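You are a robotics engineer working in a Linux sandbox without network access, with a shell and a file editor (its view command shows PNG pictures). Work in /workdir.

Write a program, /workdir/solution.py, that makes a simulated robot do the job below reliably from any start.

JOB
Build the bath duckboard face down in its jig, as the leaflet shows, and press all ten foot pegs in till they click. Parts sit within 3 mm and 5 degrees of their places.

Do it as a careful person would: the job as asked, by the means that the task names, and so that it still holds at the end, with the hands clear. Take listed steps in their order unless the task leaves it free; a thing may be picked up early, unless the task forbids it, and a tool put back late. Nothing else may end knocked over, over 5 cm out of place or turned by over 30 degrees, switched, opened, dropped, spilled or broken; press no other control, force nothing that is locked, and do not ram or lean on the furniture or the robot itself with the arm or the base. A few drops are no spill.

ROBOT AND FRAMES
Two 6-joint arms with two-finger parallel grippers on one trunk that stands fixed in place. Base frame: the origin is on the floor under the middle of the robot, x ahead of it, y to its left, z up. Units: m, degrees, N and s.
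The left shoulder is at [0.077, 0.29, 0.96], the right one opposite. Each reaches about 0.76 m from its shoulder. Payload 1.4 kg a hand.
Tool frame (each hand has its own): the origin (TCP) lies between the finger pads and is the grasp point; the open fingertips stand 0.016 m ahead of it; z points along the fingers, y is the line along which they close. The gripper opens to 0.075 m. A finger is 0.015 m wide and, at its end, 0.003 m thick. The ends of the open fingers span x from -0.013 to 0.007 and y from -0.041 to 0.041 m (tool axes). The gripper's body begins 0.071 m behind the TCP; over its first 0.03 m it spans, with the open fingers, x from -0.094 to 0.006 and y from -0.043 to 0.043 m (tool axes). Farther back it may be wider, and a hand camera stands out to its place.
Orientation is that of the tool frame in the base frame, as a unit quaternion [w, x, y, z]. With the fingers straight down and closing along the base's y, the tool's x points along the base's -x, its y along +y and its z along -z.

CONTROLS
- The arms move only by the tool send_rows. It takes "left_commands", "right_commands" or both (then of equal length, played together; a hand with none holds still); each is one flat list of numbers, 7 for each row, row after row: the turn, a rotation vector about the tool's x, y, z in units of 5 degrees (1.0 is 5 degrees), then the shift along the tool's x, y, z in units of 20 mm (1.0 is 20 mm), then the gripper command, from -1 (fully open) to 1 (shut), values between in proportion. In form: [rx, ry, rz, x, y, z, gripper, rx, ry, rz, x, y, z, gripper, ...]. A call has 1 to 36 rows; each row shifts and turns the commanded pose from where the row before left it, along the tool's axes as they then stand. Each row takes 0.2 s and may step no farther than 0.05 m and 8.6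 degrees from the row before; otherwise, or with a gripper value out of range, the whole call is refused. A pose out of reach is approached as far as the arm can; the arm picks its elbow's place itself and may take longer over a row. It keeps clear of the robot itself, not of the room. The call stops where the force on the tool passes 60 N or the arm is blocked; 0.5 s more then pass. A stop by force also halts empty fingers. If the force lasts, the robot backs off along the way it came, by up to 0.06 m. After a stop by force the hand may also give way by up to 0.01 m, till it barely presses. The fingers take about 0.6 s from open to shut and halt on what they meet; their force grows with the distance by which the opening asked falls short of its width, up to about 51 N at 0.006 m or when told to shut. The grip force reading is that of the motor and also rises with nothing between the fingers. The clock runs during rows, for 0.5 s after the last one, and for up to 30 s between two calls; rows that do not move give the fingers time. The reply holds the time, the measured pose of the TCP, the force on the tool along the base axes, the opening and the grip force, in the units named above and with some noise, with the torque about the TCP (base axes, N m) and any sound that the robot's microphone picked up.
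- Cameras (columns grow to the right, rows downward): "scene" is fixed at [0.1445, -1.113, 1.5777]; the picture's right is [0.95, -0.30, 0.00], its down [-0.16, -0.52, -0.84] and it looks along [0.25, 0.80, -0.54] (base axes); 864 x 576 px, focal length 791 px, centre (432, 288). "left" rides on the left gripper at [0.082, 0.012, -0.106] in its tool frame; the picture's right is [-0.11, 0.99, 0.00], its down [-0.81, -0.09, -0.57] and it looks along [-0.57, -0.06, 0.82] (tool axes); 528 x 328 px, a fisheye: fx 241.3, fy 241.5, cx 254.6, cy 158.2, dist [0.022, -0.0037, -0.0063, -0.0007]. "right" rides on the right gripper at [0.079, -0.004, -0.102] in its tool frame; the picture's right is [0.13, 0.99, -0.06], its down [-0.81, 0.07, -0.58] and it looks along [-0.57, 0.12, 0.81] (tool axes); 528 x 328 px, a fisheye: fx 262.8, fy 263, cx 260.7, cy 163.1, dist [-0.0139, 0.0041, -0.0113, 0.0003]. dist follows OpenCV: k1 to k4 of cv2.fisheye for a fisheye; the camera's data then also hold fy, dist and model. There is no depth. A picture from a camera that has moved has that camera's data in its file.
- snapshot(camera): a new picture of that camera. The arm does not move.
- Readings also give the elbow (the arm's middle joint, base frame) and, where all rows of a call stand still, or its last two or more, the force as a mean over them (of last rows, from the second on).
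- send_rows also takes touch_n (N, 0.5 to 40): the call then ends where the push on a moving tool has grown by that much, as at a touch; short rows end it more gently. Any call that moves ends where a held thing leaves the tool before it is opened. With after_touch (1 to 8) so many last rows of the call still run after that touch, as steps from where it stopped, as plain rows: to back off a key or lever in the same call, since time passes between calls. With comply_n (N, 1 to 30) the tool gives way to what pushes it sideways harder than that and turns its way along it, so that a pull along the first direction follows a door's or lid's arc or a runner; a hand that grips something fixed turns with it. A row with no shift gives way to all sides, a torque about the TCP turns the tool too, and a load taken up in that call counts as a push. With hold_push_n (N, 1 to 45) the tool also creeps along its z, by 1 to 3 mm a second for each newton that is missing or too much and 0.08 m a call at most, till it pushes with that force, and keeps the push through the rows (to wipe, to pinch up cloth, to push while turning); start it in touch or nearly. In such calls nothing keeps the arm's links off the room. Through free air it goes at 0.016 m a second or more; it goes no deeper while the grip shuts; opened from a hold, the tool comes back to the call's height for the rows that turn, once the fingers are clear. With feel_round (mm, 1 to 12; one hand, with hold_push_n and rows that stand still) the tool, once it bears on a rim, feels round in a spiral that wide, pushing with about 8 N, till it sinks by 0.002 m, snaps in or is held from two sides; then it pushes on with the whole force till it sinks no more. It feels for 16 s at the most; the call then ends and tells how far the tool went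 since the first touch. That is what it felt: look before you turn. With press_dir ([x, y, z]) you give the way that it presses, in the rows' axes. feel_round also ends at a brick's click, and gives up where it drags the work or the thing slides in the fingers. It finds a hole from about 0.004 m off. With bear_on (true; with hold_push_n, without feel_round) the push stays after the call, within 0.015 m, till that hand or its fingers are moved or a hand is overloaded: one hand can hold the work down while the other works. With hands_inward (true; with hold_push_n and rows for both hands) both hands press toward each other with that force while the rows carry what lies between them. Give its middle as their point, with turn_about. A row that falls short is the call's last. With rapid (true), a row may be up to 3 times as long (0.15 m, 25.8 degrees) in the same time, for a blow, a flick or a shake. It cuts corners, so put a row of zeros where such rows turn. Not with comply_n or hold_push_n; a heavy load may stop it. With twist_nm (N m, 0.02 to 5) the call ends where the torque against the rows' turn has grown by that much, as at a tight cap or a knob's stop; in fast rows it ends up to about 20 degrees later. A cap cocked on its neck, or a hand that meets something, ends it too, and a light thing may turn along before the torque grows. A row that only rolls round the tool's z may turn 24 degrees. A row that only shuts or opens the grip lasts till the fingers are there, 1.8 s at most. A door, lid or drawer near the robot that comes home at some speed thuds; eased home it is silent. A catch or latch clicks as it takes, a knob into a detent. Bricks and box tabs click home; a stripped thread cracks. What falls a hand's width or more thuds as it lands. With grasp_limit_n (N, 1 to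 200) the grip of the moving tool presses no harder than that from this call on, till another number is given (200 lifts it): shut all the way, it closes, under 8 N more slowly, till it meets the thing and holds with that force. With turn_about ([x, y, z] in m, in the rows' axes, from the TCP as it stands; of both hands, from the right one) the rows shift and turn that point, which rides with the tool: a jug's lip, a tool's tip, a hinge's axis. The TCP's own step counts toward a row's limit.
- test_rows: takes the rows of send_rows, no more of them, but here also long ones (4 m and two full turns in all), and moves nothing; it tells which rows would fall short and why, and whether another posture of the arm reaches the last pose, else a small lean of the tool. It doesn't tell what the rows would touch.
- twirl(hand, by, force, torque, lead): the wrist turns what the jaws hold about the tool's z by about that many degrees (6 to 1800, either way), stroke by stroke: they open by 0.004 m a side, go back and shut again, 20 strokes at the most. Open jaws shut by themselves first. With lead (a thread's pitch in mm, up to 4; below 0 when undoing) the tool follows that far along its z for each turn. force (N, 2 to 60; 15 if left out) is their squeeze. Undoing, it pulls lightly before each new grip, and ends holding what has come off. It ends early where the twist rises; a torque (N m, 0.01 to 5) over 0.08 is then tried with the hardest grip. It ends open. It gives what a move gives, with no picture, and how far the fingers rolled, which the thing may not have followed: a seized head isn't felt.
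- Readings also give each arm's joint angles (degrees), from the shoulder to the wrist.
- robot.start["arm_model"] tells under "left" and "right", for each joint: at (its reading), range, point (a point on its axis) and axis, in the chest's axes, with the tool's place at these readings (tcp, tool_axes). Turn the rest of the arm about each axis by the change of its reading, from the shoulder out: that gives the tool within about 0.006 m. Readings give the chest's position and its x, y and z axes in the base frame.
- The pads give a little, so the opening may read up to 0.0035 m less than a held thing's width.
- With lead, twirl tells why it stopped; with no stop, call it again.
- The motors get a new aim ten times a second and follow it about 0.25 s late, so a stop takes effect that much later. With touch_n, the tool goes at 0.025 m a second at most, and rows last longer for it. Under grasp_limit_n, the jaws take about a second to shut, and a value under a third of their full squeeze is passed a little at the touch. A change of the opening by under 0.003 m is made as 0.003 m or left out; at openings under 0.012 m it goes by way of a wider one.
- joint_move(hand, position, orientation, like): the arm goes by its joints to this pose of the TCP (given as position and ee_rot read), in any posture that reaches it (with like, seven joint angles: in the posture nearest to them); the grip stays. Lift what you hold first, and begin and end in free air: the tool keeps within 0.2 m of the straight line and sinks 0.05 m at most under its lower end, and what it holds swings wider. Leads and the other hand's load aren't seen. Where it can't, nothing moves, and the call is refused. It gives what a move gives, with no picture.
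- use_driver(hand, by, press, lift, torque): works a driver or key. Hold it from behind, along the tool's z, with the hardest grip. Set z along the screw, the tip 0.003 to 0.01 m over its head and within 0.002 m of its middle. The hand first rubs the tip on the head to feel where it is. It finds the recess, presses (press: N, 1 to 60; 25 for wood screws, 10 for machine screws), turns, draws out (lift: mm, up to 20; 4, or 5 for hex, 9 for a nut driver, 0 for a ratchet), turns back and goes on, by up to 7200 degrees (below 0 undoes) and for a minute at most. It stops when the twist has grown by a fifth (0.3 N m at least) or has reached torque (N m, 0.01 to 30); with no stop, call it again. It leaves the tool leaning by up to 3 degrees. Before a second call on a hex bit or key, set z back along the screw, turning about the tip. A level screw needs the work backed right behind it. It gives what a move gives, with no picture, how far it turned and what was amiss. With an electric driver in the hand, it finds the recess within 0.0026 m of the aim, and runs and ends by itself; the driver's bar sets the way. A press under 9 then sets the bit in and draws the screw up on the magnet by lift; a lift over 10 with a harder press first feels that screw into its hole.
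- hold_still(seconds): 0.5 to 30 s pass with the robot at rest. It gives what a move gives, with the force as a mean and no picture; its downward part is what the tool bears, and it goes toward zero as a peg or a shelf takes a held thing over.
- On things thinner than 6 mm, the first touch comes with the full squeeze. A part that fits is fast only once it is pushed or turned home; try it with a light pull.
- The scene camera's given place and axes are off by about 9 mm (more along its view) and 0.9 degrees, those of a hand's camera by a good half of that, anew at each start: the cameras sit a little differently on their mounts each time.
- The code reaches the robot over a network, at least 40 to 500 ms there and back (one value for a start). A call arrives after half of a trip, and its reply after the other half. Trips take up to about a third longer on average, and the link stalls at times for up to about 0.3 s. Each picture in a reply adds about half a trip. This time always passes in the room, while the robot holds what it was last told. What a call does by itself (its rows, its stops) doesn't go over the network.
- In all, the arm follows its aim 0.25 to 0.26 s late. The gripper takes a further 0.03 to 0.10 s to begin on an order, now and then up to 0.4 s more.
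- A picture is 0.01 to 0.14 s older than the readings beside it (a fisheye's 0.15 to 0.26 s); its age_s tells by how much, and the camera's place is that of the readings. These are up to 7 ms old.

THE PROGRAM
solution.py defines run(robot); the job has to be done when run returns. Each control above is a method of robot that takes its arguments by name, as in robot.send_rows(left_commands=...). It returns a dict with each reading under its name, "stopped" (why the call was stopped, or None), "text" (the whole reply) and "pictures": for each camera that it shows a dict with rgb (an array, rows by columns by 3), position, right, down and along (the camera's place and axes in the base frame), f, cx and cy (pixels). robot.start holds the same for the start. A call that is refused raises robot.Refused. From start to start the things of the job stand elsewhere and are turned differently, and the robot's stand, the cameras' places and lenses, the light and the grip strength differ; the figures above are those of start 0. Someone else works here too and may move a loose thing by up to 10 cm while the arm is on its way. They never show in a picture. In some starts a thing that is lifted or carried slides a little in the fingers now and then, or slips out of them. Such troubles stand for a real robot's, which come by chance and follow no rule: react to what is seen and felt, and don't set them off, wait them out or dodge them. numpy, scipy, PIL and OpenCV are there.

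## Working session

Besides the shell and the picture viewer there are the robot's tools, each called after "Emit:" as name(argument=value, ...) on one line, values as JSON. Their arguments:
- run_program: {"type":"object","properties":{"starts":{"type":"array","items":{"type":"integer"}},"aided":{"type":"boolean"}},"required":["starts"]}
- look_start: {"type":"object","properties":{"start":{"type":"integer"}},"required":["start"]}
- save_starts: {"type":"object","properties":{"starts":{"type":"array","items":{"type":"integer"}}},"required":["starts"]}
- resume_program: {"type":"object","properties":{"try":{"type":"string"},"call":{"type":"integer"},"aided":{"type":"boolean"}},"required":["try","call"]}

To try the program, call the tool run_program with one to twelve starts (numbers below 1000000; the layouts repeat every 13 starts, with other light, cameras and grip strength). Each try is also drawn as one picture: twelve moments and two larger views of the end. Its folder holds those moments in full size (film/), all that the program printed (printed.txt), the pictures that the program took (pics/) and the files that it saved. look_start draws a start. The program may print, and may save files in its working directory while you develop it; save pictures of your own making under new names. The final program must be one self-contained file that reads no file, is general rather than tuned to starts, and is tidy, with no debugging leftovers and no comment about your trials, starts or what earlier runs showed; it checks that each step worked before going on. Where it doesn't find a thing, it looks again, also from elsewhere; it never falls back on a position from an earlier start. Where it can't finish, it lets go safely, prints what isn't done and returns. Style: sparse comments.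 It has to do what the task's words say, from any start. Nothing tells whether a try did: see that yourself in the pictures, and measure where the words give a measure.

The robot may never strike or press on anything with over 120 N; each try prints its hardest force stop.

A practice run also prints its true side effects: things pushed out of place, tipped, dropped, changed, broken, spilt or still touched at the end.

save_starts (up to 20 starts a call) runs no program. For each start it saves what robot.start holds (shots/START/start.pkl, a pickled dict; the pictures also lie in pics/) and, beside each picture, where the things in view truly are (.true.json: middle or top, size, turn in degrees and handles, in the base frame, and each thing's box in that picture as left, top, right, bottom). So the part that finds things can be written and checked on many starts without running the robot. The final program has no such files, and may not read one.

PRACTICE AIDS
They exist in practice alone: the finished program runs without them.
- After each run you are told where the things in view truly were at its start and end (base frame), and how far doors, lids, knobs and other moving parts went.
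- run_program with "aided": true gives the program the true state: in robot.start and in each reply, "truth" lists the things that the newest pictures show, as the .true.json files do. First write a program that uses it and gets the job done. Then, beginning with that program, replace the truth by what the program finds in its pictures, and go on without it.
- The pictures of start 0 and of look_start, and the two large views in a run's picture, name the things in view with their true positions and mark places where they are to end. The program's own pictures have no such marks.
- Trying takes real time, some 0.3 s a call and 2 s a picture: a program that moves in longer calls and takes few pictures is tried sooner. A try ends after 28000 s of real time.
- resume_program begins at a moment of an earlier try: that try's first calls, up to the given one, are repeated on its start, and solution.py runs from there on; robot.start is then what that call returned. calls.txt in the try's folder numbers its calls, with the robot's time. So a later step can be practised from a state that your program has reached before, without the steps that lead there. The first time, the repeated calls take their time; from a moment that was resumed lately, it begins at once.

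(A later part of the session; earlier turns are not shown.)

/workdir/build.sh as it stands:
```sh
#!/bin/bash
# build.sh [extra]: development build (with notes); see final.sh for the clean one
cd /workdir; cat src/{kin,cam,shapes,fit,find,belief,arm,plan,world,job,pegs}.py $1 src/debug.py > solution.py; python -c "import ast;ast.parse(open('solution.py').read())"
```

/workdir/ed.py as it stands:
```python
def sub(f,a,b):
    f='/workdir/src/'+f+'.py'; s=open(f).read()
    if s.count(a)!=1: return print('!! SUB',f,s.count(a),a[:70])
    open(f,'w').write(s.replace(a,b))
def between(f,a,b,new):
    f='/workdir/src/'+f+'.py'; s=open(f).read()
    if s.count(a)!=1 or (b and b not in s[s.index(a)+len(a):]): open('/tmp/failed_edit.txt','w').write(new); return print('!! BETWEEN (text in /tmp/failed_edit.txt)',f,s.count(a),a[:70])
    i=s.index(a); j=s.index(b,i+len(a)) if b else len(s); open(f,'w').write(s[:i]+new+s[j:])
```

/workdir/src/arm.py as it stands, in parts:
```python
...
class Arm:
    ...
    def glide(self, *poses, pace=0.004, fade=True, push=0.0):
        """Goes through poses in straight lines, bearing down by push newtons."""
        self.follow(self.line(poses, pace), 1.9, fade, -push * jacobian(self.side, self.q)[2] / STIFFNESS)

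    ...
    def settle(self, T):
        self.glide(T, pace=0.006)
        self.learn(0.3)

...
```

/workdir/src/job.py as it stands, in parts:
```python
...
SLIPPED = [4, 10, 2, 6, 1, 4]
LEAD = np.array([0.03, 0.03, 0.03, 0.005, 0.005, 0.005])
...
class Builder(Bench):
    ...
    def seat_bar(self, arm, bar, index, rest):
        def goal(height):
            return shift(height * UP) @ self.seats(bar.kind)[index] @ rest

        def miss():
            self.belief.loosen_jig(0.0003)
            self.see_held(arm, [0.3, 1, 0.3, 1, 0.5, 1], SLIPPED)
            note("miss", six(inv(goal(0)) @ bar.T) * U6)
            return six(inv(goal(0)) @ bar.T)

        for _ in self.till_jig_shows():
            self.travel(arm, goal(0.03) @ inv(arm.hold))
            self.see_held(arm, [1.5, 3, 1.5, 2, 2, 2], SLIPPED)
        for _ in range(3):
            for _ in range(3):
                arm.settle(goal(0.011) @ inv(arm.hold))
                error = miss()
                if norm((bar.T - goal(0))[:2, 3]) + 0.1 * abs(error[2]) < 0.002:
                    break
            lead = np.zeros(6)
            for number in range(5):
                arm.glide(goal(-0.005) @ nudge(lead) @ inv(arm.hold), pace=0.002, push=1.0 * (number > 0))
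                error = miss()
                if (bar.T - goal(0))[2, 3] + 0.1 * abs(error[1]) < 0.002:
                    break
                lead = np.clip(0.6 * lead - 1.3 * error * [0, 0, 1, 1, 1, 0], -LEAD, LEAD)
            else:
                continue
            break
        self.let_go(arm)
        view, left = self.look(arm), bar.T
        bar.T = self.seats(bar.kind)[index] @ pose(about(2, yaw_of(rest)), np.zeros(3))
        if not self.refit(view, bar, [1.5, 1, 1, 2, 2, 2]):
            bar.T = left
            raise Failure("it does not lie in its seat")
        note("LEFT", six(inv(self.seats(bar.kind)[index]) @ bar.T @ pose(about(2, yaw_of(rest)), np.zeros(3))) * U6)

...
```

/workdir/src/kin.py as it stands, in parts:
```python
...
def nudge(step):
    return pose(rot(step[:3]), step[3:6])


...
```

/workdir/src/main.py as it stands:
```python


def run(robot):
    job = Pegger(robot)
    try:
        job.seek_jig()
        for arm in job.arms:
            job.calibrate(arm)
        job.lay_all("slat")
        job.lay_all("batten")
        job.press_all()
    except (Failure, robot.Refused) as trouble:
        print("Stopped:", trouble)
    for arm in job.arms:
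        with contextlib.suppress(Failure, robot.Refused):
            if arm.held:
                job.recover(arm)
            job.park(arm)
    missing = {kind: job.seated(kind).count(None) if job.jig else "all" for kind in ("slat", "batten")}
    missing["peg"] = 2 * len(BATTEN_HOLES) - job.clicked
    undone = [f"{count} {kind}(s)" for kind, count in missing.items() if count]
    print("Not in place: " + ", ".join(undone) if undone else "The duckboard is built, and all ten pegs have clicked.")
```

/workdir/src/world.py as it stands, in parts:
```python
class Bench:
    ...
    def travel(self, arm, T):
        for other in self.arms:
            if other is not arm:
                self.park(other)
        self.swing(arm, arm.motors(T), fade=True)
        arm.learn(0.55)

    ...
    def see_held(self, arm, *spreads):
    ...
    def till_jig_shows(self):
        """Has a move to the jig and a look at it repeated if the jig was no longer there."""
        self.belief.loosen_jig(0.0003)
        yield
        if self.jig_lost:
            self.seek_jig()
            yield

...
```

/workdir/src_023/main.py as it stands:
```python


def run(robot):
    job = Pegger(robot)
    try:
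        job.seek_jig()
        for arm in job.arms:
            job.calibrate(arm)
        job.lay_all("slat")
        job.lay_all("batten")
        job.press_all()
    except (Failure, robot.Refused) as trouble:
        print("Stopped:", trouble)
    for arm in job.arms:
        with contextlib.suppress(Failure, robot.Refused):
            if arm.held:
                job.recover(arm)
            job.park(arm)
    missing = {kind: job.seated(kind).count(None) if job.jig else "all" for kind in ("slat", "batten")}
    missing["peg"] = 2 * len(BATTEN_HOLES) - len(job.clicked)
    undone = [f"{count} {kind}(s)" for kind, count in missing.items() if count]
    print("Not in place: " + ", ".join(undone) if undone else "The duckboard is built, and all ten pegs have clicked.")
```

```bash
cd /workdir && cat src/shapes.py src/find.py src/fit.py
```

```text
DARK, BRIGHT, ANY = 1, -1, 0
CORNERS = np.mgrid[-1:2:2, -1:2:2, -1:2:2].reshape(3, -1).T
PLATE, MAT = 0.010, 0.008
PITCH, SPAN = 0.042, 0.065
SLAT, BATTEN, BLOCK = (0.24, 0.032, 0.014), (0.224, 0.024, 0.018), (0.173, 0.126, 0.025)
NOTCH, BORE = 0.004, 0.00345
HEAD_R, HEAD_H, SHANK_R, PEG_L = 0.0085, 0.010, 0.003, 0.032
HEAD = -HEAD_H / 2 * UP
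SLAT_HOLES = np.array([[-SPAN, 0, 0], [SPAN, 0, 0]])
BATTEN_HOLES = np.array([[k * PITCH, 0, 0] for k in range(-2, 3)])
BLOCK_HOLES = np.array([[(k // 3 - 1.5) * 0.048, (1 - k % 3) * 0.048, 0] for k in range(10)])


class Shape:
    """Edge samples of a rigid thing, and the boxes it is made of. Its origin is the middle of its top."""

    def __init__(self, scale=1.0):
        self.scale, self.rows, self.boxes = scale, [], []

    def edge(self, a, b, faces, outward, kind, gap):
        length = norm(b - a)
        count = max(1, int(length / gap))
        margin = min(0.0025, 0.4 * length) / length
        for t in (np.linspace(margin, 1 - margin, count) if count > 1 else [0.5]):
            self.rows.append(np.concatenate([a + t * (b - a), (b - a) / length, *faces, outward, [kind]]))

    def box(self, centre, size, kind, gap, top_only=False):
        centre, half, axes = np.asarray(centre, float), np.asarray(size) / 2, np.eye(3)
        self.boxes.append(np.r_[centre, half])
        for k, i, j in ((0, 1, 2), (1, 0, 2), (2, 0, 1)):
            for a, b in itertools.product((-axes[i], axes[i]), (-axes[j], axes[j])):
                middle, along = centre + half * (a + b), half[k] * axes[k]
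                if not top_only:
                    self.edge(middle - along, middle + along, (a, b), a + b, kind, gap)
                elif b[2] > 0:
                    self.edge(middle - along, middle + along, (UP, -UP), a, kind, gap)

    def holes(self, centres, count):
        for centre, angle in itertools.product(centres, np.arange(count) * 2 * np.pi / count):
            out = heading(angle)
            self.rows.append(np.concatenate([centre + BORE * out, heading(angle + np.pi / 2), UP, -UP, out, [DARK]]))

    def done(self):
        self.rows, self.boxes = np.array(self.rows), np.reshape(self.boxes, (-1, 6)) * self.scale
        self.rows[:, :3] *= self.scale
        return self

    def outline(self, eye):
        """Points, tangents, outward directions and kinds of the edges that an eye sees."""
        point, tangent, a, b, outward, kind = np.split(self.rows, [3, 6, 9, 12, 15], axis=1)
        sight = eye - point
        keep = (sight * a).sum(1) * (sight * b).sum(1) < 0
        keep[keep] = ~self.hides(eye, point[keep], -1e-4)
        return point[keep], tangent[keep], outward[keep], kind[keep, 0]

    def hides(self, eye, points, grow):
        rays = points - eye
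        rays = np.where(np.abs(rays) < 1e-9, 1e-9, rays)[:, None]
        middle, half = (self.boxes[:, :3] - eye) / rays, (self.boxes[:, 3:] + grow) / np.abs(rays)
        enter, leave = (middle - half).max(2), (middle + half).min(2)
        return ((enter < leave) & (enter > 0) & (enter < 1)).any(1)

    def distance(self, points):
        beyond = np.abs(points[..., None, :] - self.boxes[:, :3]) - self.boxes[:, 3:]
        return (norm(np.maximum(beyond, 0), axis=-1) + np.minimum(beyond.max(-1), 0)).min(-1)


class PegShape(Shape):
    """A round head, and below it a shank with a ball end."""

    def __init__(self, scale):
        super().__init__(scale)
        self.boxes = scale * np.array([[0, 0, -HEAD_H / 2, 0.9 * HEAD_R, 0.9 * HEAD_R, HEAD_H / 2],
                                       [0, 0, -PEG_L / 2, SHANK_R, SHANK_R, PEG_L / 2]])

    def outline(self, eye):
        eye, rows = eye / self.scale, []
        across, ball = unit(np.cross(UP, eye) + 1e-9), (SHANK_R - PEG_L) * UP
        for z, face in ((0, 1), (-HEAD_H, -1)):
            for out in map(heading, np.arange(28) * np.pi / 14):
                point = HEAD_R * out + z * UP
                behind_shank = face < 0 and eye[2] < z and abs(point @ across) < SHANK_R + 0.001
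                if (eye - point) @ out * face * (eye[2] - z) < 0 and not behind_shank:
                    rows.append([*point, -out[1], out[0], 0, *(out + face * UP), DARK])
        for out in (across, -across):
            rows += [[*(HEAD_R * out - z * UP), *UP, *out, DARK] for z in np.linspace(0.2, 0.8, 4) * HEAD_H]
            for z in np.linspace(-HEAD_H - 0.003, ball[2], 9):
                point = SHANK_R * out + z * UP
                rows.append([*point, *UP, *out, ANY])
        onward = unit(np.cross(across, eye - ball))
        for angle in np.linspace(0.15, 0.85, 6) * np.pi:
            out = np.cos(angle) * across + np.sin(angle) * onward
            rows.append([*(ball + SHANK_R * out), *(np.cos(angle) * onward - np.sin(angle) * across), *out, ANY])
        point, tangent, outward, kind = np.split(np.array(rows), [3, 6, 9], axis=1)
        crossing = point + (eye - point) * (-HEAD_H - point[:, 2:]) / (eye[2] - point[:, 2:] + 1e-9)
        keep = (kind[:, 0] == DARK) | (eye[2] < -HEAD_H) | (np.hypot(*crossing.T[:2]) > HEAD_R + 0.001)
        return point[keep] * self.scale, tangent[keep], outward[keep], kind[keep, 0]


def jig_shape(scale):
    shape = Shape(scale)
    shape.box([0, 0, -PLATE / 2], [0.2682, 0.2382, PLATE], BRIGHT, 0.014, top_only=True)
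    for end in (-1, 1):
        shape.box([end * 0.125, 0, 0.00265], [0.0079, 0.1992, 0.0053], DARK, 0.012)
        for k in range(6):
            shape.box([end * 0.105, (k - 2.5) * PITCH, 0.00265], [0.0193, 0.0083, 0.0053], DARK, 0.0056)
        for side, pair in itertools.product((-1, 1), (-1, 1)):
            shape.box([end * SPAN + pair * 0.0165, side * 0.108, 0.0103], [0.0075, 0.009, 0.0206], DARK, 0.0044)
    return shape.done()


def drilled_shape(scale, size, holes):
    shape = Shape(scale)
    shape.box([0, 0, -size[2] / 2], size, ANY, 0.01, top_only=True)
    shape.holes(holes, 16 if len(holes) < 3 else 10)
    return shape.done()


def bar_shape(scale, kind, face=0):
    """A slat or a batten that lies the right way up (face 0), on its side (1) or upside down (2)."""
    (length, width, height), holes, notch = (SLAT, SLAT_HOLES, 0) if kind == "slat" else (BATTEN, BATTEN_HOLES, NOTCH)
    if face != 1:
        return drilled_shape(scale, (length, width, height - notch * face / 2), holes)
    shape = Shape(scale)
    shape.box([0, 0, -width / 2], (length, height, width), ANY, 0.005, top_only=True)
    for row in shape.rows:
        if row[1] == -height / 2 and abs(wrap(row[0], PITCH)) < SLAT[1] / 2:
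            row[1] += notch
    return shape.done()


def finger_shape(width):
    shape = Shape()
    front = np.array([[7, -0.3, 16], [7, 2.8, 16], [7, 7.6, -10.9], [7, 19.0, -38.2]]) / 1000
    back = np.array([[-4.2, -0.4, 16], [-63.9, 2.95, -50]]) / 1000
    for mirror in np.array([[1, 1, 1], [1, -1, 1]]):
        for (a, b), outward, gap in ((front[:2], UP, 0.003), (front[1:3], [0, 1, 0], 0.0025),
                                     (front[2:], [0, 1, 0], 0.0028), (back, [0, -1, 0], 0.007)):
            a, b = ([a, b] + np.array([0, width / 2, 0])) * mirror
            shape.edge(a, b, (UP, -UP), outward * mirror, DARK, gap)
    return shape.done()


def hand_lumps(width):
    """The fingers and the gripper's body as convex point sets in the tool frame."""
    levels = [(0.016, -0.005, 0.003), (-0.011, -0.030, 0.0078), (-0.052, -0.068, 0.025), (-0.066, -0.085, 0.025)]
    rings = [np.array([[x, width / 2 + y, z] for x in np.linspace(0.007, back, 4) for y in (0, thick)])
             for z, back, thick in levels]
    lumps = [np.r_[a, b] * [1, side, 1] for a, b in zip(rings, rings[1:]) for side in (-1, 1)]
    return lumps + [np.mgrid[-0.094:0.007:4j, -0.055:0.055:5j, -0.11:-0.062:2j].reshape(3, -1).T]


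def from_above(view, z, cell):
    """The work area redrawn from above: its points, colours and where the view shows it."""
    points = np.stack(np.meshgrid(np.arange(0.15, 0.85, cell), np.arange(-0.65, 0.8, cell), [z], indexing="ij"), -1)[:, :, 0]
    uv = view.project(points)
    return points, sample(view.rgb, uv), sample(view.usable, uv) > 0.99


def peaks(score, size, floor):
    cells = np.argwhere((score == ndimage.maximum_filter(score, size)) & (score > floor))
    return tuple(cells[np.argsort(-score[tuple(cells.T)])].T)


def darkness(rgb, shown, size):
    """By what share each cell is darker than what lies round it."""
    grey = rgb[..., :2].mean(2) + 10
    ground = cv2.morphologyEx(grey, cv2.MORPH_CLOSE, cv2.getStructuringElement(cv2.MORPH_ELLIPSE, (size, size)))
    return (1 - grey / ground) * shown


def match_marks(view, z, dark, clear, period, keep=4):
    """Poses at which the dark points fall on dark marks and the clear points do not."""
    cell = 0.003
    points, rgb, shown = from_above(view, z, cell)
    marks = cv2.GaussianBlur(np.minimum(darkness(rgb, shown, 9), 0.4), (0, 0), 0.8)
    found = []
    for yaw in np.arange(0, period, 2.5 * DEG):
        kernel = np.zeros((121, 121), np.float32)
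        for spots, weight in ((dark, 1), (clear, -1)):
            np.add.at(kernel, tuple(np.int32(np.round(spots @ about(2, yaw).T / cell + 60)).T[:2]), weight / len(spots))
        score = cv2.filter2D(marks, -1, kernel, borderType=cv2.BORDER_CONSTANT)
        best = np.unravel_index(score.argmax(), score.shape)
        found.append((score[best], pose(about(2, yaw), points[best])))
    return [T for _, T in sorted(found, key=lambda entry: -entry[0])[:keep]]


def find_jig(view, level, scale):
    fits = []
    for size in (scale - 0.02, scale + 0.02):
        shape = jig_shape(size)
        grid = np.mgrid[-0.128:0.129:0.004, -0.112:0.113:0.004, 0.003:0.004].reshape(3, -1).T * size
        gap = (np.abs(grid[:, None] - shape.boxes[1:, :3]) - shape.boxes[1:, 3:]).max(2).min(1)
        for T in match_marks(view, level + PLATE * size, grid[gap < 0], grid[(gap > 0.005) & (gap < 0.03)], np.pi, 2):
            fits.append(search(view, shape, T, [1.5, 1.5, 2, 6, 6, 6], count=500))
    return max(fits, key=lambda found: found.count * found.support)


def find_block(view, level, scale):
    shape, holes = drilled_shape(scale, BLOCK, []), BLOCK_HOLES * scale
    between = (holes[:, None] + 0.018 * np.array([heading(k * np.pi / 4) for k in range(8)])).reshape(-1, 3)
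    fits = [search(view, shape, T @ shift([step, 0, 0]), [0.7, 0.7, 3, 5, 5, 4], count=300)
            for T in match_marks(view, level + BLOCK[2], holes, between, 2 * np.pi, 6) for step in (-0.046, 0, 0.046)]
    return max(fits, key=lambda found: found.count * found.support)


def dark_spots(view, z):
    """Where a view has small round marks that may be holes."""
    points, rgb, shown = from_above(view, z, 0.0015)
    grey = cv2.GaussianBlur(rgb[..., 0], (0, 0), 1.0) + 10
    ring = cv2.circle(np.zeros((13, 13), np.uint8), (6, 6), 5, 1)
    score = (1 - grey / cv2.erode(grey, ring)) * cv2.erode(np.uint8(shown), ring)
    return points[peaks(score, 7, 0.15)][:80]


def find_bars(view, shape, span, z):
    """Poses of all slats or battens in a view, from pairs of holes that lie span apart."""
    fits = []
    spots = dark_spots(view, z)
    for a, b in itertools.combinations(spots, 2):
        if abs(norm(b - a) / span - 1) < 0.07:
            T = pose(about(2, np.arctan2(*(b - a)[1::-1])), (a + b) / 2)
            found = fit(view, shape, T, [3, 1.5, 1.5, 4, 4, 5], reaches=(3, 2, 2))
            if found.support > 0.6 and found.count > 0.4 * len(shape.rows):
                fits.append(found)
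    kept = []
    for found in sorted(fits, key=lambda found: -found.count):
        axis = apply(found.T, np.linspace(-0.1, 0.1, 21)[:, None] * [1, 0, 0])
        if all(shape.distance(apply(inv(other.T), axis) * [1, 1, 0]).min() > 0.004 for other in kept):
            kept.append(found)
    return kept


def round_heads(view, z):
    """Where a view has dark round things of the size of a peg's head."""
    cell = 0.0015
    points, rgb, shown = from_above(view, z, cell)
    green = cv2.GaussianBlur(np.log(rgb[..., 1] + 10), (0, 0), 1.0)
    slope = np.array(np.gradient(green))
    slope *= shown / (norm(slope, axis=0) + 0.015)
    outward = np.mgrid[-8:9, -8:9] * cell
    radius = norm(outward, axis=0) + 1e-9
    ring = np.exp(-((radius - HEAD_R) / 0.0012) ** 2)
    score = sum(cv2.filter2D(part, -1, axis / radius * ring / ring.sum()) for part, axis in zip(slope, outward))
    return points[peaks(score * shown, 7, 0.45)][:60]


def pale_shanks(view, z):
    """Middles and directions of short pale bars with something dark at an end."""
    cell = 0.0015
    points, rgb, shown = from_above(view, z, cell)
    blue, grey = (cv2.GaussianBlur(np.log(channel + 10), (0, 0), 0.8) for channel in (rgb[..., 2], rgb.mean(2)))
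    cells = np.argwhere(cv2.morphologyEx(blue, cv2.MORPH_TOPHAT, np.ones((7, 7), np.uint8)) * shown > 0.15)[:20000]
    score, yaws = np.zeros(shown.shape), np.zeros(shown.shape)
    for yaw in np.arange(36 * bool(len(cells))) * 10 * DEG:
        def at(image, spots):
            offsets = np.array(spots) * 0.001 / cell @ about(2, yaw)[:2, :2].T
            return sample(image, (cells + offsets[:, None])[..., ::-1])
        along = [(-6, 0), (0, 0), (6, 0)]
        beside = np.sort(at(blue, [(-4, 7), (5, 7), (-4, -7), (5, -7), (16, 0)]), 0)[-3:].mean(0)
        head = at(grey, [(-15, 0), (-15, 4), (-15, -4)]).mean(0)
        here = np.minimum(at(blue, along).min(0) - beside, at(grey, along).min(0) - head - 0.2)
        better = here > score[tuple(cells.T)]
        score[tuple(cells[better].T)], yaws[tuple(cells[better].T)] = here[better], yaw
    best = peaks(score, 9, 0.15)
    return list(zip(points[best], yaws[best]))[:60]


def resting(view, point, height, things, floor):
    """Where the sight line through a point is that high over the floor, or over a top that it meets."""
    spots = [(view.on_level(point, thing.place[2] + height), thing) for thing in things if thing.kind != "peg"]
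    return [view.on_level(point, floor + height)] + [
        spot for spot, thing in spots if thing.shape.distance(apply(inv(thing.T), spot - height * UP)) < 0.003]


def lying(head, yaw, scale):
    """Pose of a peg on its side, with its head at a point and its tip toward a heading."""
    return pose(about(2, yaw) @ about(1, -np.pi / 2), head - scale * HEAD_H / 2 * heading(yaw))


def stance(T):
    """1 for an upright peg, 0 for a lying one and -1 for one on its head."""
    return int(T[2, 2] / 0.8)


def peg_merit(view, shape, found, things):
    """How well a fitted peg shows: its edges, an evenly dark head and a pale shank."""
    eye = view.T[:3, 3]

    def shades(points):
        hidden = [thing.shape.hides(apply(inv(thing.T), eye), apply(inv(thing.T), points), 0.0005) for thing in things]
        uv = view.project(points)
        return np.log(sample(view.rgb, uv)[(sample(view.usable, uv) > 0.99) & ~np.any(hidden, 0)].mean(1) + 10)

    if found.count < 18:
        return 0.0
    middle, way = apply(found.T, HEAD), stance(found.T)
    across = unit(np.cross(middle - eye, view.T[:3, 0]))
    circle = about(2, np.arange(12) * 30 * DEG)[:, :2, 0] @ [across, np.cross(unit(middle - eye), across)]
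    head = shades(middle + np.r_[0.0055 * circle, 0.003 * circle])
    ground = shades(middle + 0.0125 * circle + 0.02 * unit(eye - middle))
    shank = shades(apply(found.T, np.outer([-0.028, -0.024, -0.02], UP) * shape.scale))
    if len(head) < 12 or len(ground) < 5:
        return 0.0
    dark = np.percentile(head, 60 + 25 * way)
    pale = 1.0 if way > 0 else np.median(shank) - dark if len(shank) else 0.0
    contrast = np.percentile(ground, 80) - dark + 0.6 * (way == 0)
    return found.support * min(pale / 0.45, contrast / 0.35, 1) - 0.1 * (way < 0)


def find_pegs(view, shape, level, things, mouths):
    """Fits of the pegs that stand in a hole or at the block, lie about or stand on their heads."""
    s = shape.scale
    guesses = [(shift(mouth + (HEAD_H + 0.007) * UP), [3, 3, 0.1, 1.2, 1.2, 5]) for mouth in mouths]
    for point, yaw in pale_shanks(view, level + 0.008):
        for middle, way in itertools.product(resting(view, point, s * HEAD_R, things, level - MAT / 3), (yaw, yaw + np.pi)):
            guesses.append((lying(middle - 0.016 * s * heading(way), way, s), [8, 6, 0.1, 3, 3, 3]))
    for top in round_heads(view, level + 0.004 + s * (PEG_L - HEAD_H / 2)) - s * HEAD:
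        if any(thing.kind == "block" and thing.shape.distance(apply(inv(thing.T), top) * [1, 1, 0]) < 0.008 for thing in things):
            guesses.append((shift(top), [2, 2, 0.1, 3, 3, 1]))
    for point in round_heads(view, level + 0.01):
        for middle in resting(view, point, s * HEAD_H / 2, things, level - MAT / 3):
            guesses.append((pose(about(0, np.pi), middle + s * HEAD), [2, 2, 0.1, 3, 3, 3]))
    rated, kept = [], []
    for T, spread in guesses:
        near = [thing for thing in things if thing.kind != "peg" and thing.shape.distance(apply(inv(thing.T), T[:3, 3])) < 0.08]
        found = fit(view, shape, T, spread, near, (4, 3, 2))
        if peg_merit(view, shape, found, near) > 0.4:
            found = search(view, shape, T, spread, near, 200)
            rated.append((peg_merit(view, shape, found, near), found._replace(information=found.information + inv(covariance(spread)))))
    for merit, found in sorted(rated, key=lambda entry: -entry[0] ** 2 * entry[1].count):
        least = np.interp(norm((found.T - view.T)[:3, 3]), [0.22, 0.36], [0.63, 0.75])
        if merit > least and 0.19 < found.T[0, 3] < 0.77 and not any(same_peg(view, found.T, other.T) for other in kept):
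            kept.append(found._replace(support=merit))
    return kept


def same_peg(view, first, second):
    """Whether two poses of a peg cover each other in a view."""
    a, b = (view.on_level(apply(T, [HEAD] if stance(T) else [HEAD, 4 * HEAD]), first[2, 3]) for T in (first, second))
    return norm(a[0] - b[0]) < 0.012 or norm(a[:, None] - b, axis=2).min() < 0.005


Fit = collections.namedtuple("Fit", "T step information support count")


def trace(view, shape, T, others=()):
    """The edge samples that a view should show: points, pixels, outward normals and kinds."""
    eye = view.T[:3, 3]
    point, tangent, outward, kind = shape.outline(apply(inv(T), eye))
    uv, ahead, beside = view.project(apply(T, np.stack([point, point + 1e-4 * tangent, point + 1e-4 * outward])))
    normal = unit(ahead - uv + 1e-12)[:, ::-1] * [1, -1]
    normal *= np.sign((normal * (beside - uv)).sum(1))[:, None]
    keep = sample(view.usable, uv) > 0.99
    for other in others:
        if keep.any():
            back = inv(other.T)
            keep[keep] = ~other.shape.hides(apply(back, eye), apply(back @ T, point[keep]), [0.0005, 0.0005, -0.001])
    return point[keep], uv[keep], normal[keep], kind[keep]


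def edge_offsets(view, uv, normal, kind, reach):
    """How far along each normal the picture has an edge of that kind, and whether it has one."""
    steps = np.arange(-reach - 1, reach + 1.01, 0.5)
    line = uv[:, None] + normal[:, None] * steps[:, None]
    profile = sample(view.rgb, line)
    slope, steps = profile[:, 2:] - profile[:, :-2], steps[2:-2]
    slope = np.where(kind[:, None] == ANY, np.sqrt((slope ** 2).mean(2)), kind[:, None] * slope.mean(2))
    before, here, after = slope[:, :-2], slope[:, 1:-1], slope[:, 2:]
    peak = (here >= after) & (here > before) & (here > view.faintest) & (sample(view.usable, line[:, 2:-2]) > 0.5)
    best = np.arange(len(uv)), (peak * here * np.exp(-(steps / reach) ** 2)).argmax(1)
    curve = np.minimum(before[best] - 2 * here[best] + after[best], -1e-6)
    return (steps[best[1]] + 0.25 * (before[best] - after[best]) / curve) * peak[best], peak[best]


def covariance(spread):
    spread = np.asarray(spread, float)
    return spread if spread.ndim == 2 else np.diag((spread * ([DEG] * 3 + [0.001] * 3)) ** 2)


def fit(view, shape, T, spread, others=(), reaches=(5, 4, 3, 2, 2), step=np.zeros(6)):
    """Moves a shape onto its edges in a view; spread is the doubt about T (degrees and mm, own axes)."""
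    prior = inv(covariance(spread))
    for reach in reaches:
        point, uv, normal, kind = trace(view, shape, T @ nudge(step), others)
        if len(point) < 8:
            return Fit(T, np.zeros(6), np.zeros((6, 6)), 0.0, 0)
        offset, found = edge_offsets(view, uv, normal, kind, reach)
        turned = point @ rot(step[:3]).T
        moved = view.project(apply(T, turned + step[3:] + 1e-5 * np.eye(3)[:, None]))
        slope = ((moved - uv) * normal).sum(2).T / 1e-5
        J, change = np.c_[np.cross(turned, slope), slope], np.zeros(6)
        for width in (0.6, 0.4, 0.25, 0.25):
            weight = found / (1 + ((offset - J @ change) / (width * reach)) ** 2) ** 2 / 0.7 ** 2
            information = (J.T * weight) @ J
            change = np.linalg.solve(information + prior, (J.T * weight) @ offset - prior @ step)
        step = step + change
    agree = found & (np.abs(offset - J @ change) < 0.9)
    return Fit(T @ nudge(step), step, information, agree.mean(), int(agree.sum()))


def search(view, shape, T, spread, others=(), count=1500):
    """Like fit, for a pose that may be many pixels off."""
    soft = cv2.GaussianBlur(np.log(view.rgb.mean(2) + 10), (0, 0), 1.8)
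    slope = np.dstack([cv2.Sobel(soft, cv2.CV_32F, 1, 0), cv2.Sobel(soft, cv2.CV_32F, 0, 1)])
    slope *= (view.usable / (norm(slope, axis=2) + 0.4))[..., None]
    point, _, normal, kind = trace(view, shape, T, others)
    if len(point) < 8:
        return fit(view, shape, T, spread, others)
    rng = np.random.default_rng(0)
    some = rng.permutation(len(point))[:120]
    root = np.linalg.cholesky(covariance(spread))

    def scores(steps):
        moved = point[some] @ Rotation.from_rotvec(-steps[:, :3]).as_matrix() + steps[:, None, 3:]
        match = (sample(slope, view.project(apply(T, moved))) * normal[some]).sum(2)
        return np.where(kind[some] == ANY, np.abs(match), kind[some] * match).mean(1)

    steps = 1.2 * rng.normal(size=(count, 6)) @ root.T
    fits = [fit(view, shape, T, spread, others)]
    for step in steps[np.argsort(-scores(steps))[:4]]:
        for shrink in (0.3, 0.15):
            near = step + shrink * np.r_[np.zeros((1, 6)), rng.normal(size=(150, 6))] @ root.T
            step = near[scores(near).argmax()]
        fits.append(fit(view, shape, T, spread, others, step=step))
    return max(fits, key=lambda found: found.count * found.support)
```

```bash
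cd /workdir && cat src/plan.py src/debug.py sm.py n.sh; ls runs | tail -15
```

```text
class Thing:
    def __init__(self, kind, shape, T, face=0):
        self.kind, self.shape, self.T, self.face = kind, shape, T, face
        self.doubt, self.sure = None, True

    @property
    def place(self):
        return self.T[:3, 3]

    def lumps(self):
        """Short convex pieces that together cover it."""
        pieces = []
        for box in self.shape.boxes:
            count = int(box[3] / 0.012) + 1
            pieces += [apply(self.T, box[:3] + box[3:] * ([2 * k + 1 - count, 0, 0] + CORNERS) / [count, 1, 1])
                       for k in range(count)]
        return pieces


def solid(size, T):
    shape = Shape()
    shape.box([0, 0, 0], size, ANY, 1.0)
    return Thing("furniture", shape.done(), T)


def hand_balls(width):
    """Points (tool frame) with radii that outline the hand, its camera and its wrist."""
    balls = []
    for z in (16, 12, 7, 2, -4, -11, -20, -30, -41, -52):
        back, thick = np.interp(-z, [-16, 11, 52], [-6, -30, -68]), np.interp(-z, [-16, 11, 52], [3, 7.7, 24.5])
        for x, y in itertools.product(np.linspace(7, back, 3 if z > 5 else 5), (0, thick)):
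            balls += [[x, side * (500 * width + y), z, 0 if z > 0 else 2] for side in (-1, 1)]
    balls += [[x, y, -73, 7] for x in (-92, -45, 4) for y in np.linspace(-45, 45, 7)]
    balls += [[79, y, -120, 22] for y in (-6, 14)] + [[40, 0, -135, 12], [-44, 0, -120, 45], [-44, 0, -190, 50]]
    return np.array(balls) / 1000


def clearance(poses, balls, things, floor):
    """Least distance of the balls from the things and the floor, for each pose."""
    points = apply(poses, balls[:, :3])
    gaps = np.minimum(points[..., 2] - floor, 0.1)
    for thing in things:
        local = apply(inv(thing.T), points)
        near = (np.abs(local) < (np.abs(thing.shape.boxes[:, :3]) + thing.shape.boxes[:, 3:]).max(0) + 0.07).all(-1)
        gaps[near] = np.minimum(gaps[near], thing.shape.distance(local[near]))
    return (gaps - balls[:, 3]).min(-1, initial=0.1)


def strain(arm, poses, lift=0.04):
    """A cost that grows near the joints' limits, at these poses and just above them."""
    room = np.inf
    for q in (arm.motors(poses), arm.motors(shift(lift * UP) @ poses)):
        room = np.minimum(room, np.minimum(q - LOWEST, HIGHEST - q))
    cost = (np.maximum(1 - room / (np.array([10, 10, 22, 10, 15, 15]) * DEG), 0) ** 2).sum(-1)
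    return np.where(room.min(-1) > 1.5 * DEG, 2 * cost, np.inf)


def crowding(gap, wanted=0.003):
    return np.where(gap > -0.0015, 3 * np.maximum(1 - gap / wanted, 0) ** 2, np.inf)


def cheapest(costs, extra):
    """Index and cost of the best choice; the dear extra cost is worked out only as far as needed."""
    order = np.argsort(costs)[:np.isfinite(costs).sum()]
    best, least = None, np.inf
    for first in range(0, min(len(order), 3000), 100):
        some = order[first:first + 100]
        if costs[some[0]] >= least:
            break
        total = costs[some] + extra(some)
        if total.min() < least:
            best, least = some[total.argmin()], total.min()
    return best, least


def choices(*axes):
    return [axis.ravel() for axis in np.meshgrid(*axes, indexing="ij")]


def fingertips(width):
    return np.array([[x, side * width / 2, 0.016] for x in (-0.005, 0.007) for side in (-1, 1)])


def tips_at(R, middle, lowest, width):
    """Tool poses with the pads' ends over a point and the lowest fingertip corner at a height."""
    T = pose(R, middle - R @ PADS)
    T[..., 2, 3] = lowest - (R[..., 2, :] @ fingertips(width).T).min(-1)
    return T


import json, pickle, time, traceback, os
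U6 = np.array([1 / DEG] * 3 + [1e3] * 3)
KEPT, CALLS, PENDING = [], [0, 0], []
def fmt(x):
    if isinstance(x, (float, np.floating)): return f'{x:.2f}'
    if isinstance(x, (np.ndarray, list, tuple)) and np.asarray(x).dtype.kind in 'fib': return '[' + ' '.join(f'{v:.1f}' if abs(v) >= 1 else f'{v:.2f}' for v in np.ravel(x)) + ']'
    return str(x)
NOTES = open('notes.txt', 'w') if 'runs' in os.getcwd() or not os.path.exists('dev.py') else None
def note(*a):
    print(f'c{CALLS[0]} t{CALLS[1]:.0f} p{len(KEPT) + len(PENDING) - 1}', *map(fmt, a), file=NOTES, flush=True)
TRUTH = []
def true(name, point):
    near = [np.array(t['centre']) for t in TRUTH if name in t['name']]
    return min(near, key=lambda c: norm(c - point)) * 1000 if near else ''
def flush():
    for bench, view in PENDING:
        v = copy.copy(view); v.rgb = np.uint8(v.rgb + .5); v.usable = np.packbits(v.usable > .5)
        KEPT.append((v, [(t.kind, t.T.copy()) for t in bench.things if t.kind != 'furniture'], bench.scale, bench.level, {a.side: (a.T, a.width) for a in bench.arms}))
    PENDING.clear()
def keep(bench, view):
    flush(); PENDING.append((bench, view))
class Spy:
    def __init__(s, robot): s.r = robot; s.start = robot.start; s.Refused = robot.Refused
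    def __getattr__(s, name):
        def call(**kw):
            flush(); CALLS[0] += 1
            reply = getattr(s.r, name)(**kw)
            CALLS[1] = reply.get('clock', CALLS[1]); TRUTH[:] = reply.get('truth') or []
            for line in reply.get('text', '').split('\n'):
                if name != 'snapshot' and not line.startswith(('clock', 'left_', 'right_', 'chest', 'left joints', 'right joints', 'stops so')): note('SAID', line)
            return reply
        return call
def checkpoint(bench, name):
    robot = bench.robot; bench.robot = None; sweep = bench.sweep; bench.sweep = None
    for a in bench.arms: a.robot = None
    pickle.dump(flat(bench), open(f'{name}.pkl', 'wb')); note('CHECKPOINT', name)
    bench.robot = robot; bench.sweep = sweep
    for a in bench.arms: a.robot = robot
def flat(x, seen=None):
    seen = {} if seen is None else seen
    if id(x) in seen: return seen[id(x)]
    if type(x).__name__ in globals() and hasattr(x, '__dict__'):
        d = seen[id(x)] = {'__class__': type(x).__name__}; d.update({k: flat(v, seen) for k, v in vars(x).items()}); return d
    if type(x) is dict: return {k: flat(v, seen) for k, v in x.items()}
    if isinstance(x, (list, tuple)): return [flat(v, seen) for v in x]
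    return x
def unflat(x, seen=None):
    seen = {} if seen is None else seen
    if id(x) in seen: return seen[id(x)]
    if isinstance(x, dict) and '__class__' in x:
        o = seen[id(x)] = object.__new__(globals()[x['__class__']]); vars(o).update({k: unflat(v, seen) for k, v in x.items() if k != '__class__'}); return o
    if type(x) is dict: return {k: unflat(v, seen) for k, v in x.items()}
    if isinstance(x, list): return [unflat(v, seen) for v in x]
    return x
def restore(robot, path):
    bench = unflat(pickle.load(open(path, 'rb'))); bench.robot = robot
    for a in bench.arms: a.robot = robot
    if robot: robot.start = {'pictures': {c: dict(json.load(open(os.path.dirname(path) + f'/pics/000_{c}.json')), rgb=cv2.imread(os.path.dirname(path) + f'/pics/000_{c}.png')[..., ::-1]) for c in ('scene', 'left', 'right')}}
    for k, v in dict(jig_lost=False, berths=[]).items(): vars(bench).setdefault(k, v)
    for a in bench.arms: vars(a).setdefault('clicks', 0)
    for t in bench.things: vars(t).setdefault('face', 0)
    return bench
def run(robot, inner=globals().get('run')):
    t0 = time.time(); c0 = time.process_time()
    try: inner(Spy(robot))
    except Exception: note(traceback.format_exc()); print(traceback.format_exc()[-500:])
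    finally:
        flush(); pickle.dump(flat(KEPT), open('kept.pkl', 'wb')); note('real', time.time() - t0, 'cpu', time.process_time() - c0)
# sm.py RUN START... : compact story of each try
import sys,re,glob
for s in sys.argv[2:]:
    out=[];tries=miss=0;push=None
    for l in open(glob.glob(f'runs/{sys.argv[1]}_start{s}')[0]+'/notes.txt'):
        w=l.split()
        if len(w)<4 or not re.match(r'c\d+$',w[0]): out.append(l.strip()[:100]); continue
        k=w[3]; nums=lambda: [float(x) for x in re.findall(r'-?\d+\.?\d*',' '.join(w[4:]))]
        if k=='plan': out.append(f"\n {w[0]} {w[2]} {w[4][0]}{w[5]}{w[6][0]} {w[7]}" if not out or 'FAIL' in out[-1] else f"| {w[0]} {w[4][0]}{w[5]}{w[6][0]} {float(w[7]):.0f}"); miss=0
        elif k=='miss': miss+=1
        elif k=='LEFT': out.append(f"m{miss} z{nums()[5]:.1f}")
        elif k=='HOP': out.append(f"\n {w[0]} {w[2]} {w[4]}{w[8][0]} t{float(w[10]):.0f} l{float(w[12]):.0f} o{float(w[14]):.0f}>{w[15]}"); tries=0
        elif k=='closed' and len(w)==5: out.append(f"w{float(w[4]):.0f}")
        elif k=='try': tries+=1
        elif k=='push':
            if w[4]=='15': out.append(f"x{tries}"); first=None
            if w[-1]=='1': first=w[4]
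            push=w[4]
        elif k=='eased': out.append(f"snap{first} z{nums()[2]:.1f}")
        elif k in('FAILED','STOP','MOVED','RESTLESS'): out.append(k+' '+' '.join(w[4:])[:50])
    t=' '.join(out); t=re.sub(r'(z-?\d+\.\d|w\d+) \n',r'\1 |',t)
    print('==',s,t)
#!/bin/bash
# n.sh START : notes of the latest run of that start
cat $(ls -d /workdir/runs/*_start$1 /workdir/runs/*_start$1_* 2>/dev/null | sort | tail -1)/notes.txt
032_start5
033_start5
034_start5
035_start100
035_start102
035_start103
035_start104
035_start105
035_start106
035_start107
035_start108
035_start109
035_start110
035_start111
035_start112
```

```bash
cd /workdir
for s in 100 103 104 109; do echo == $s; awk '/plan batten/{p=1} /CHECKPOINT batten/{p=0} p' runs/035_start$s/notes.txt | grep -E "plan|miss|LEFT|FAIL|closed" | cut -c1-110; done
```

```text
== 100
c140 t400 p52 plan batten 1 right 0.36 5.37 tilt 15.00 along -0.01 roll 0.00
c147 t428 p53 closed 22.90 23.75
c154 t449 p53 plan batten 1 left 2.37 0 tilt 45.00 along 0.02 roll 0.00
c160 t473 p54 closed 22.90 23.75
c165 t487 p56 miss [-0.23 0.62 0.07 -2.6 -0.75 12.3]
c167 t490 p57 miss [-4.1 -0.75 -0.08 -0.00 -2.6 14.7]
c169 t494 p58 miss [-0.64 0.19 -0.22 1.1 -2.3 7.9]
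c171 t499 p59 miss [-0.32 0.23 -0.20 -0.76 -1.6 3.7]
c173 t503 p60 miss [-0.87 0.58 -0.09 -0.75 -1.2 2.6]
c175 t506 p61 miss [-1.9 0.59 0.05 0.06 -1.5 2.7]
c177 t510 p62 miss [-1.3 0.73 -0.07 -0.84 -0.65 2.0]
c179 t513 p63 miss [-1.7 0.41 0.08 1.9 -1.8 2.8]
c181 t516 p64 miss [0.18 -0.00 0.07 0.20 -0.28 15.9]
c183 t521 p65 miss [-1.0 0.85 0.04 -2.5 -2.7 6.3]
c185 t525 p66 miss [-1.4 0.83 -0.22 1.4 -0.71 2.3]
c187 t528 p67 miss [-1.5 0.69 -0.12 0.32 -1.1 2.1]
c189 t532 p68 miss [-1.8 0.74 -0.05 -1.0 -0.49 2.1]
c191 t535 p69 miss [-1.9 0.64 0.07 1.3 -1.3 2.0]
c193 t539 p70 miss [-0.58 -0.09 0.00 1.1 0.03 14.0]
c195 t543 p71 miss [-0.29 1.1 -0.18 -1.1 -1.5 2.8]
c197 t547 p72 miss [-1.4 0.96 0.01 -0.45 -0.87 2.0]
c199 t550 p73 miss [-0.99 0.89 0.01 -0.51 -1.2 2.0]
c201 t553 p74 miss [-1.2 0.81 -0.14 -0.84 -0.56 2.1]
c203 t557 p75 miss [-1.4 0.79 0.01 -0.96 -0.71 2.1]
c206 t561 p76 LEFT [0.54 0.00 0.10 -0.07 -0.10 0.03]
c206 t561 p76 plan batten 0 right 2.97 0 tilt 35.00 along -0.03 roll 4.00
c212 t585 p77 closed 22.90 23.75
c217 t598 p79 miss [-0.81 -0.07 -0.03 -0.75 -1.2 18.7]
c219 t603 p80 miss [0.11 -0.12 -0.13 -0.28 -0.69 -0.01]
c222 t607 p81 LEFT [0.05 0.07 -0.09 -0.61 -0.65 0.32]
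== 103
c149 t446 p50 plan batten 1 left 1.64 0 tilt 35.00 along -0.03 roll 0.00
c154 t463 p51 closed 22.20 23.00
c159 t475 p53 miss [-0.00 -0.04 0.01 0.50 0.44 12.5]
c161 t480 p54 miss [-0.17 -1.2 0.03 5.9 -0.33 6.3]
c163 t484 p55 miss [-0.29 -1.4 -0.15 3.4 -0.24 6.7]
c165 t487 p56 miss [-0.02 -1.4 0.16 3.3 -0.04 6.7]
c167 t490 p57 miss [-0.20 -1.2 -0.08 2.8 -0.52 6.4]
c169 t494 p58 miss [-0.32 -1.5 -0.07 2.0 -0.43 7.0]
c171 t497 p59 miss [-0.02 0.33 -0.03 0.50 -0.37 10.4]
c173 t502 p60 miss [-0.37 -1.2 0.04 6.5 -0.14 6.5]
c175 t505 p61 miss [-0.37 -1.8 -0.26 4.4 -0.55 7.6]
c177 t509 p62 miss [-0.39 -1.7 0.23 3.6 0.36 7.5]
c179 t512 p63 miss [-0.13 -1.5 -0.23 2.4 -0.82 7.0]
c181 t515 p64 miss [-0.15 -1.4 -0.01 2.4 0.88 6.5]
c183 t519 p65 miss [0.01 0.33 -0.12 -0.74 0.90 10.2]
c185 t523 p66 miss [-0.09 -1.0 0.19 4.7 -0.15 6.0]
c187 t527 p67 miss [-0.17 -2.0 -0.11 3.9 -0.63 7.5]
c189 t530 p68 miss [-0.30 -1.9 0.01 4.0 -0.02 7.4]
c191 t534 p69 miss [-0.07 -1.7 -0.00 4.4 -0.30 7.0]
c193 t537 p70 miss [-0.15 -1.5 -0.10 3.6 -1.0 6.7]
c196 t540 p71 LEFT [0.14 -0.09 0.37 -3.5 -0.57 4.3]
c196 t540 p71 plan batten 1 left 0.41 0 tilt 15.00 along -0.01 roll 0.00
c200 t554 p72 closed 22.20 23.00
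c205 t564 p74 miss [0.04 0.26 -0.10 -0.28 -0.42 8.6]
c207 t568 p75 miss [-0.17 -0.30 -0.01 2.6 -0.26 4.1]
c209 t572 p76 miss [0.01 -0.46 0.00 -1.3 -0.33 0.60]
c212 t576 p77 LEFT [-0.06 0.08 -0.00 0.65 0.23 -0.23]
c212 t576 p77 plan batten 0 right 0.32 0 tilt 15.00 along -0.00 roll 0.00
c218 t599 p78 closed 22.20 23.00
c223 t611 p80 miss [-0.13 0.08 0.02 -0.18 -1.1 10.5]
c225 t616 p81 miss [0.45 -0.19 0.02 2.4 0.20 3.8]
c227 t619 p82 miss [0.26 -0.06 0.11 0.76 -0.05 3.5]
c229 t622 p83 miss [0.27 -0.12 -0.09 -1.3 -0.08 0.13]
c232 t626 p84 LEFT [-0.17 0.19 -0.08 0.25 -0.37 0.24]
== 104
c139 t428 p50 plan batten 1 right 1.12 0 tilt 30.00 along -0.01 roll 0.00
c148 t459 p52 closed 22.60 23.43
c153 t471 p54 miss [0.07 -0.03 -0.04 0.28 0.07 11.7]
c155 t476 p55 miss [0.37 -1.2 0.06 5.5 0.87 6.0]
c157 t480 p56 miss [0.28 -0.83 -0.17 -1.3 -0.01 1.5]
c159 t484 p57 miss [-0.08 -0.59 0.08 0.65 0.24 1.3]
c161 t487 p58 miss [0.17 -0.58 -0.00 0.27 -0.11 1.2]
c163 t491 p59 miss [0.15 -0.52 -0.05 0.33 -0.15 1.3]
c165 t494 p60 miss [-0.05 0.23 -0.08 -1.2 -0.36 8.2]
c167 t499 p61 miss [0.31 -0.87 -0.16 4.0 -0.07 5.3]
c169 t504 p62 miss [0.04 -0.94 0.07 -1.5 -0.13 1.8]
c171 t507 p63 miss [-0.10 -0.68 -0.02 0.13 -0.03 1.1]
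c173 t511 p64 miss [-0.13 -0.45 -0.01 0.33 0.38 1.3]
c175 t514 p65 miss [-0.08 -0.52 -0.03 0.66 0.01 1.2]
c177 t518 p66 miss [-0.02 -0.08 0.14 -0.85 1.1 9.3]
c179 t523 p67 miss [0.11 -0.99 -0.17 3.2 0.25 5.6]
c181 t527 p68 miss [0.01 -0.79 0.06 -1.5 -0.04 1.5]
c183 t531 p69 miss [-0.27 -0.37 0.01 0.05 0.07 1.2]
c186 t535 p70 LEFT [0.09 -0.08 0.03 -0.35 -0.67 0.15]
c186 t535 p70 plan batten 0 right 3.34 0 tilt 45.00 along -0.04 roll 0.00
c193 t555 p72 closed 22.60 23.43
c199 t571 p74 miss [1.3 -0.06 0.52 -0.70 0.40 14.6]
c201 t577 p75 miss [-0.64 0.59 0.26 -2.5 -0.10 1.1]
c203 t580 p76 miss [-1.4 0.27 0.07 -2.4 -0.82 0.23]
c206 t585 p77 LEFT [0.34 -0.09 0.03 -0.80 0.97 -0.06]
== 109
c128 t416 p46 plan batten 1 left 0.35 0 tilt 5.00 along 0.01 roll 0.00
c132 t431 p47 closed 21.60 22.63
c137 t445 p49 miss [0.13 -0.01 0.05 0.60 1.6 10.0]
c139 t451 p50 miss [0.23 0.09 0.07 0.17 0.42 0.15]
c142 t455 p51 LEFT [0.15 0.12 -0.07 0.03 0.36 0.25]
c142 t455 p51 plan batten 0 left 3.99 0 tilt 15.00 along -0.06 roll 0.00
c146 t468 p52 closed 21.20 22.63
c151 t483 p54 miss [-0.29 0.09 0.16 -0.32 -0.01 11.3]
c153 t488 p55 miss [-0.03 -0.01 -0.05 2.9 -0.49 3.9]
c155 t493 p56 miss [0.16 0.03 0.09 2.7 -0.28 3.8]
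c157 t497 p57 miss [-0.04 -0.01 0.06 2.5 -0.27 4.0]
c159 t501 p58 miss [-0.09 -0.05 0.01 2.3 -0.35 3.9]
c161 t505 p59 miss [-0.07 -0.06 -0.04 2.2 -0.40 4.0]
c163 t509 p60 miss [-0.35 0.09 0.03 0.23 -1.7 11.0]
c165 t514 p61 miss [0.17 -0.08 -0.06 0.02 -0.35 0.47]
c168 t518 p62 LEFT [-0.05 0.08 -0.06 0.27 -0.46 0.39]
```

```bash
cd /workdir && python - <<'EOF'
from ed import *
sub('src/job.py','''        for _ in self.till_jig_shows():
            self.travel(arm, goal(0.03) @ inv(arm.hold))
            self.see_held(arm, [1.5, 3, 1.5, 2, 2, 2], SLIPPED)
        for _ in range(3):
            for _ in range(3):
                arm.settle(goal(0.011) @ inv(arm.hold))
                error = miss()
                if norm((bar.T - goal(0))[:2, 3]) + 0.1 * abs(error[2]) < 0.002:
                    break
            lead = np.zeros(6)
            for number in range(5):
                arm.glide(goal(-0.005) @ nudge(lead) @ inv(arm.hold), pace=0.002, push=1.0 * (number > 0))
                error = miss()
                if (bar.T - goal(0))[2, 3] + 0.1 * abs(error[1]) < 0.002:
                    break
                lead = np.clip(0.6 * lead - 1.3 * error * [0, 0, 1, 1, 1, 0], -LEAD, LEAD)
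            else:
                continue
            break
''','''        def line_up():
            for _ in range(3):
                arm.settle(goal(0.011) @ inv(arm.hold))
                if 0.1 * abs(miss()[2]) + norm((bar.T - goal(0))[:2, 3]) < 0.002:
                    return

        def sinks_in():
            # A command far below a bar that is held up would shove it outward, so the command keeps near it.
            lead, height = np.zeros(6), -0.002
            for push in (0, 1.5, 1.5, 1.5, 2.5):
                arm.glide(goal(height - 0.003) @ nudge(lead) @ inv(arm.hold), pace=0.002, push=push)
                error, height = miss(), (bar.T - goal(0))[2, 3]
                if height + max(0.1 * abs(error[1]), 0.0012) < 0.0035:
                    return True
                lead = np.clip(0.6 * lead - error * [0, 0.7, 1.3, 1.3, 1.3, 0], -LEAD, LEAD)
            return False

        for _ in self.till_jig_shows():
            self.travel(arm, goal(0.03) @ inv(arm.hold))
            self.see_held(arm, [1.5, 3, 1.5, 2, 2, 2], SLIPPED)
        for _ in range(3):
            line_up()
            if sinks_in():
                break
''')
EOF
./build.sh src/main.py
```

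```text
Traceback (most recent call last):
  File "<stdin>", line 2, in <module>
  File "/workdir/ed.py", line 2, in sub
    f='/workdir/src/'+f+'.py'; s=open(f).read()
                                 ~~~~^^^
FileNotFoundError: [Errno 2] No such file or directory: '/workdir/src/src/job.py.py'
```

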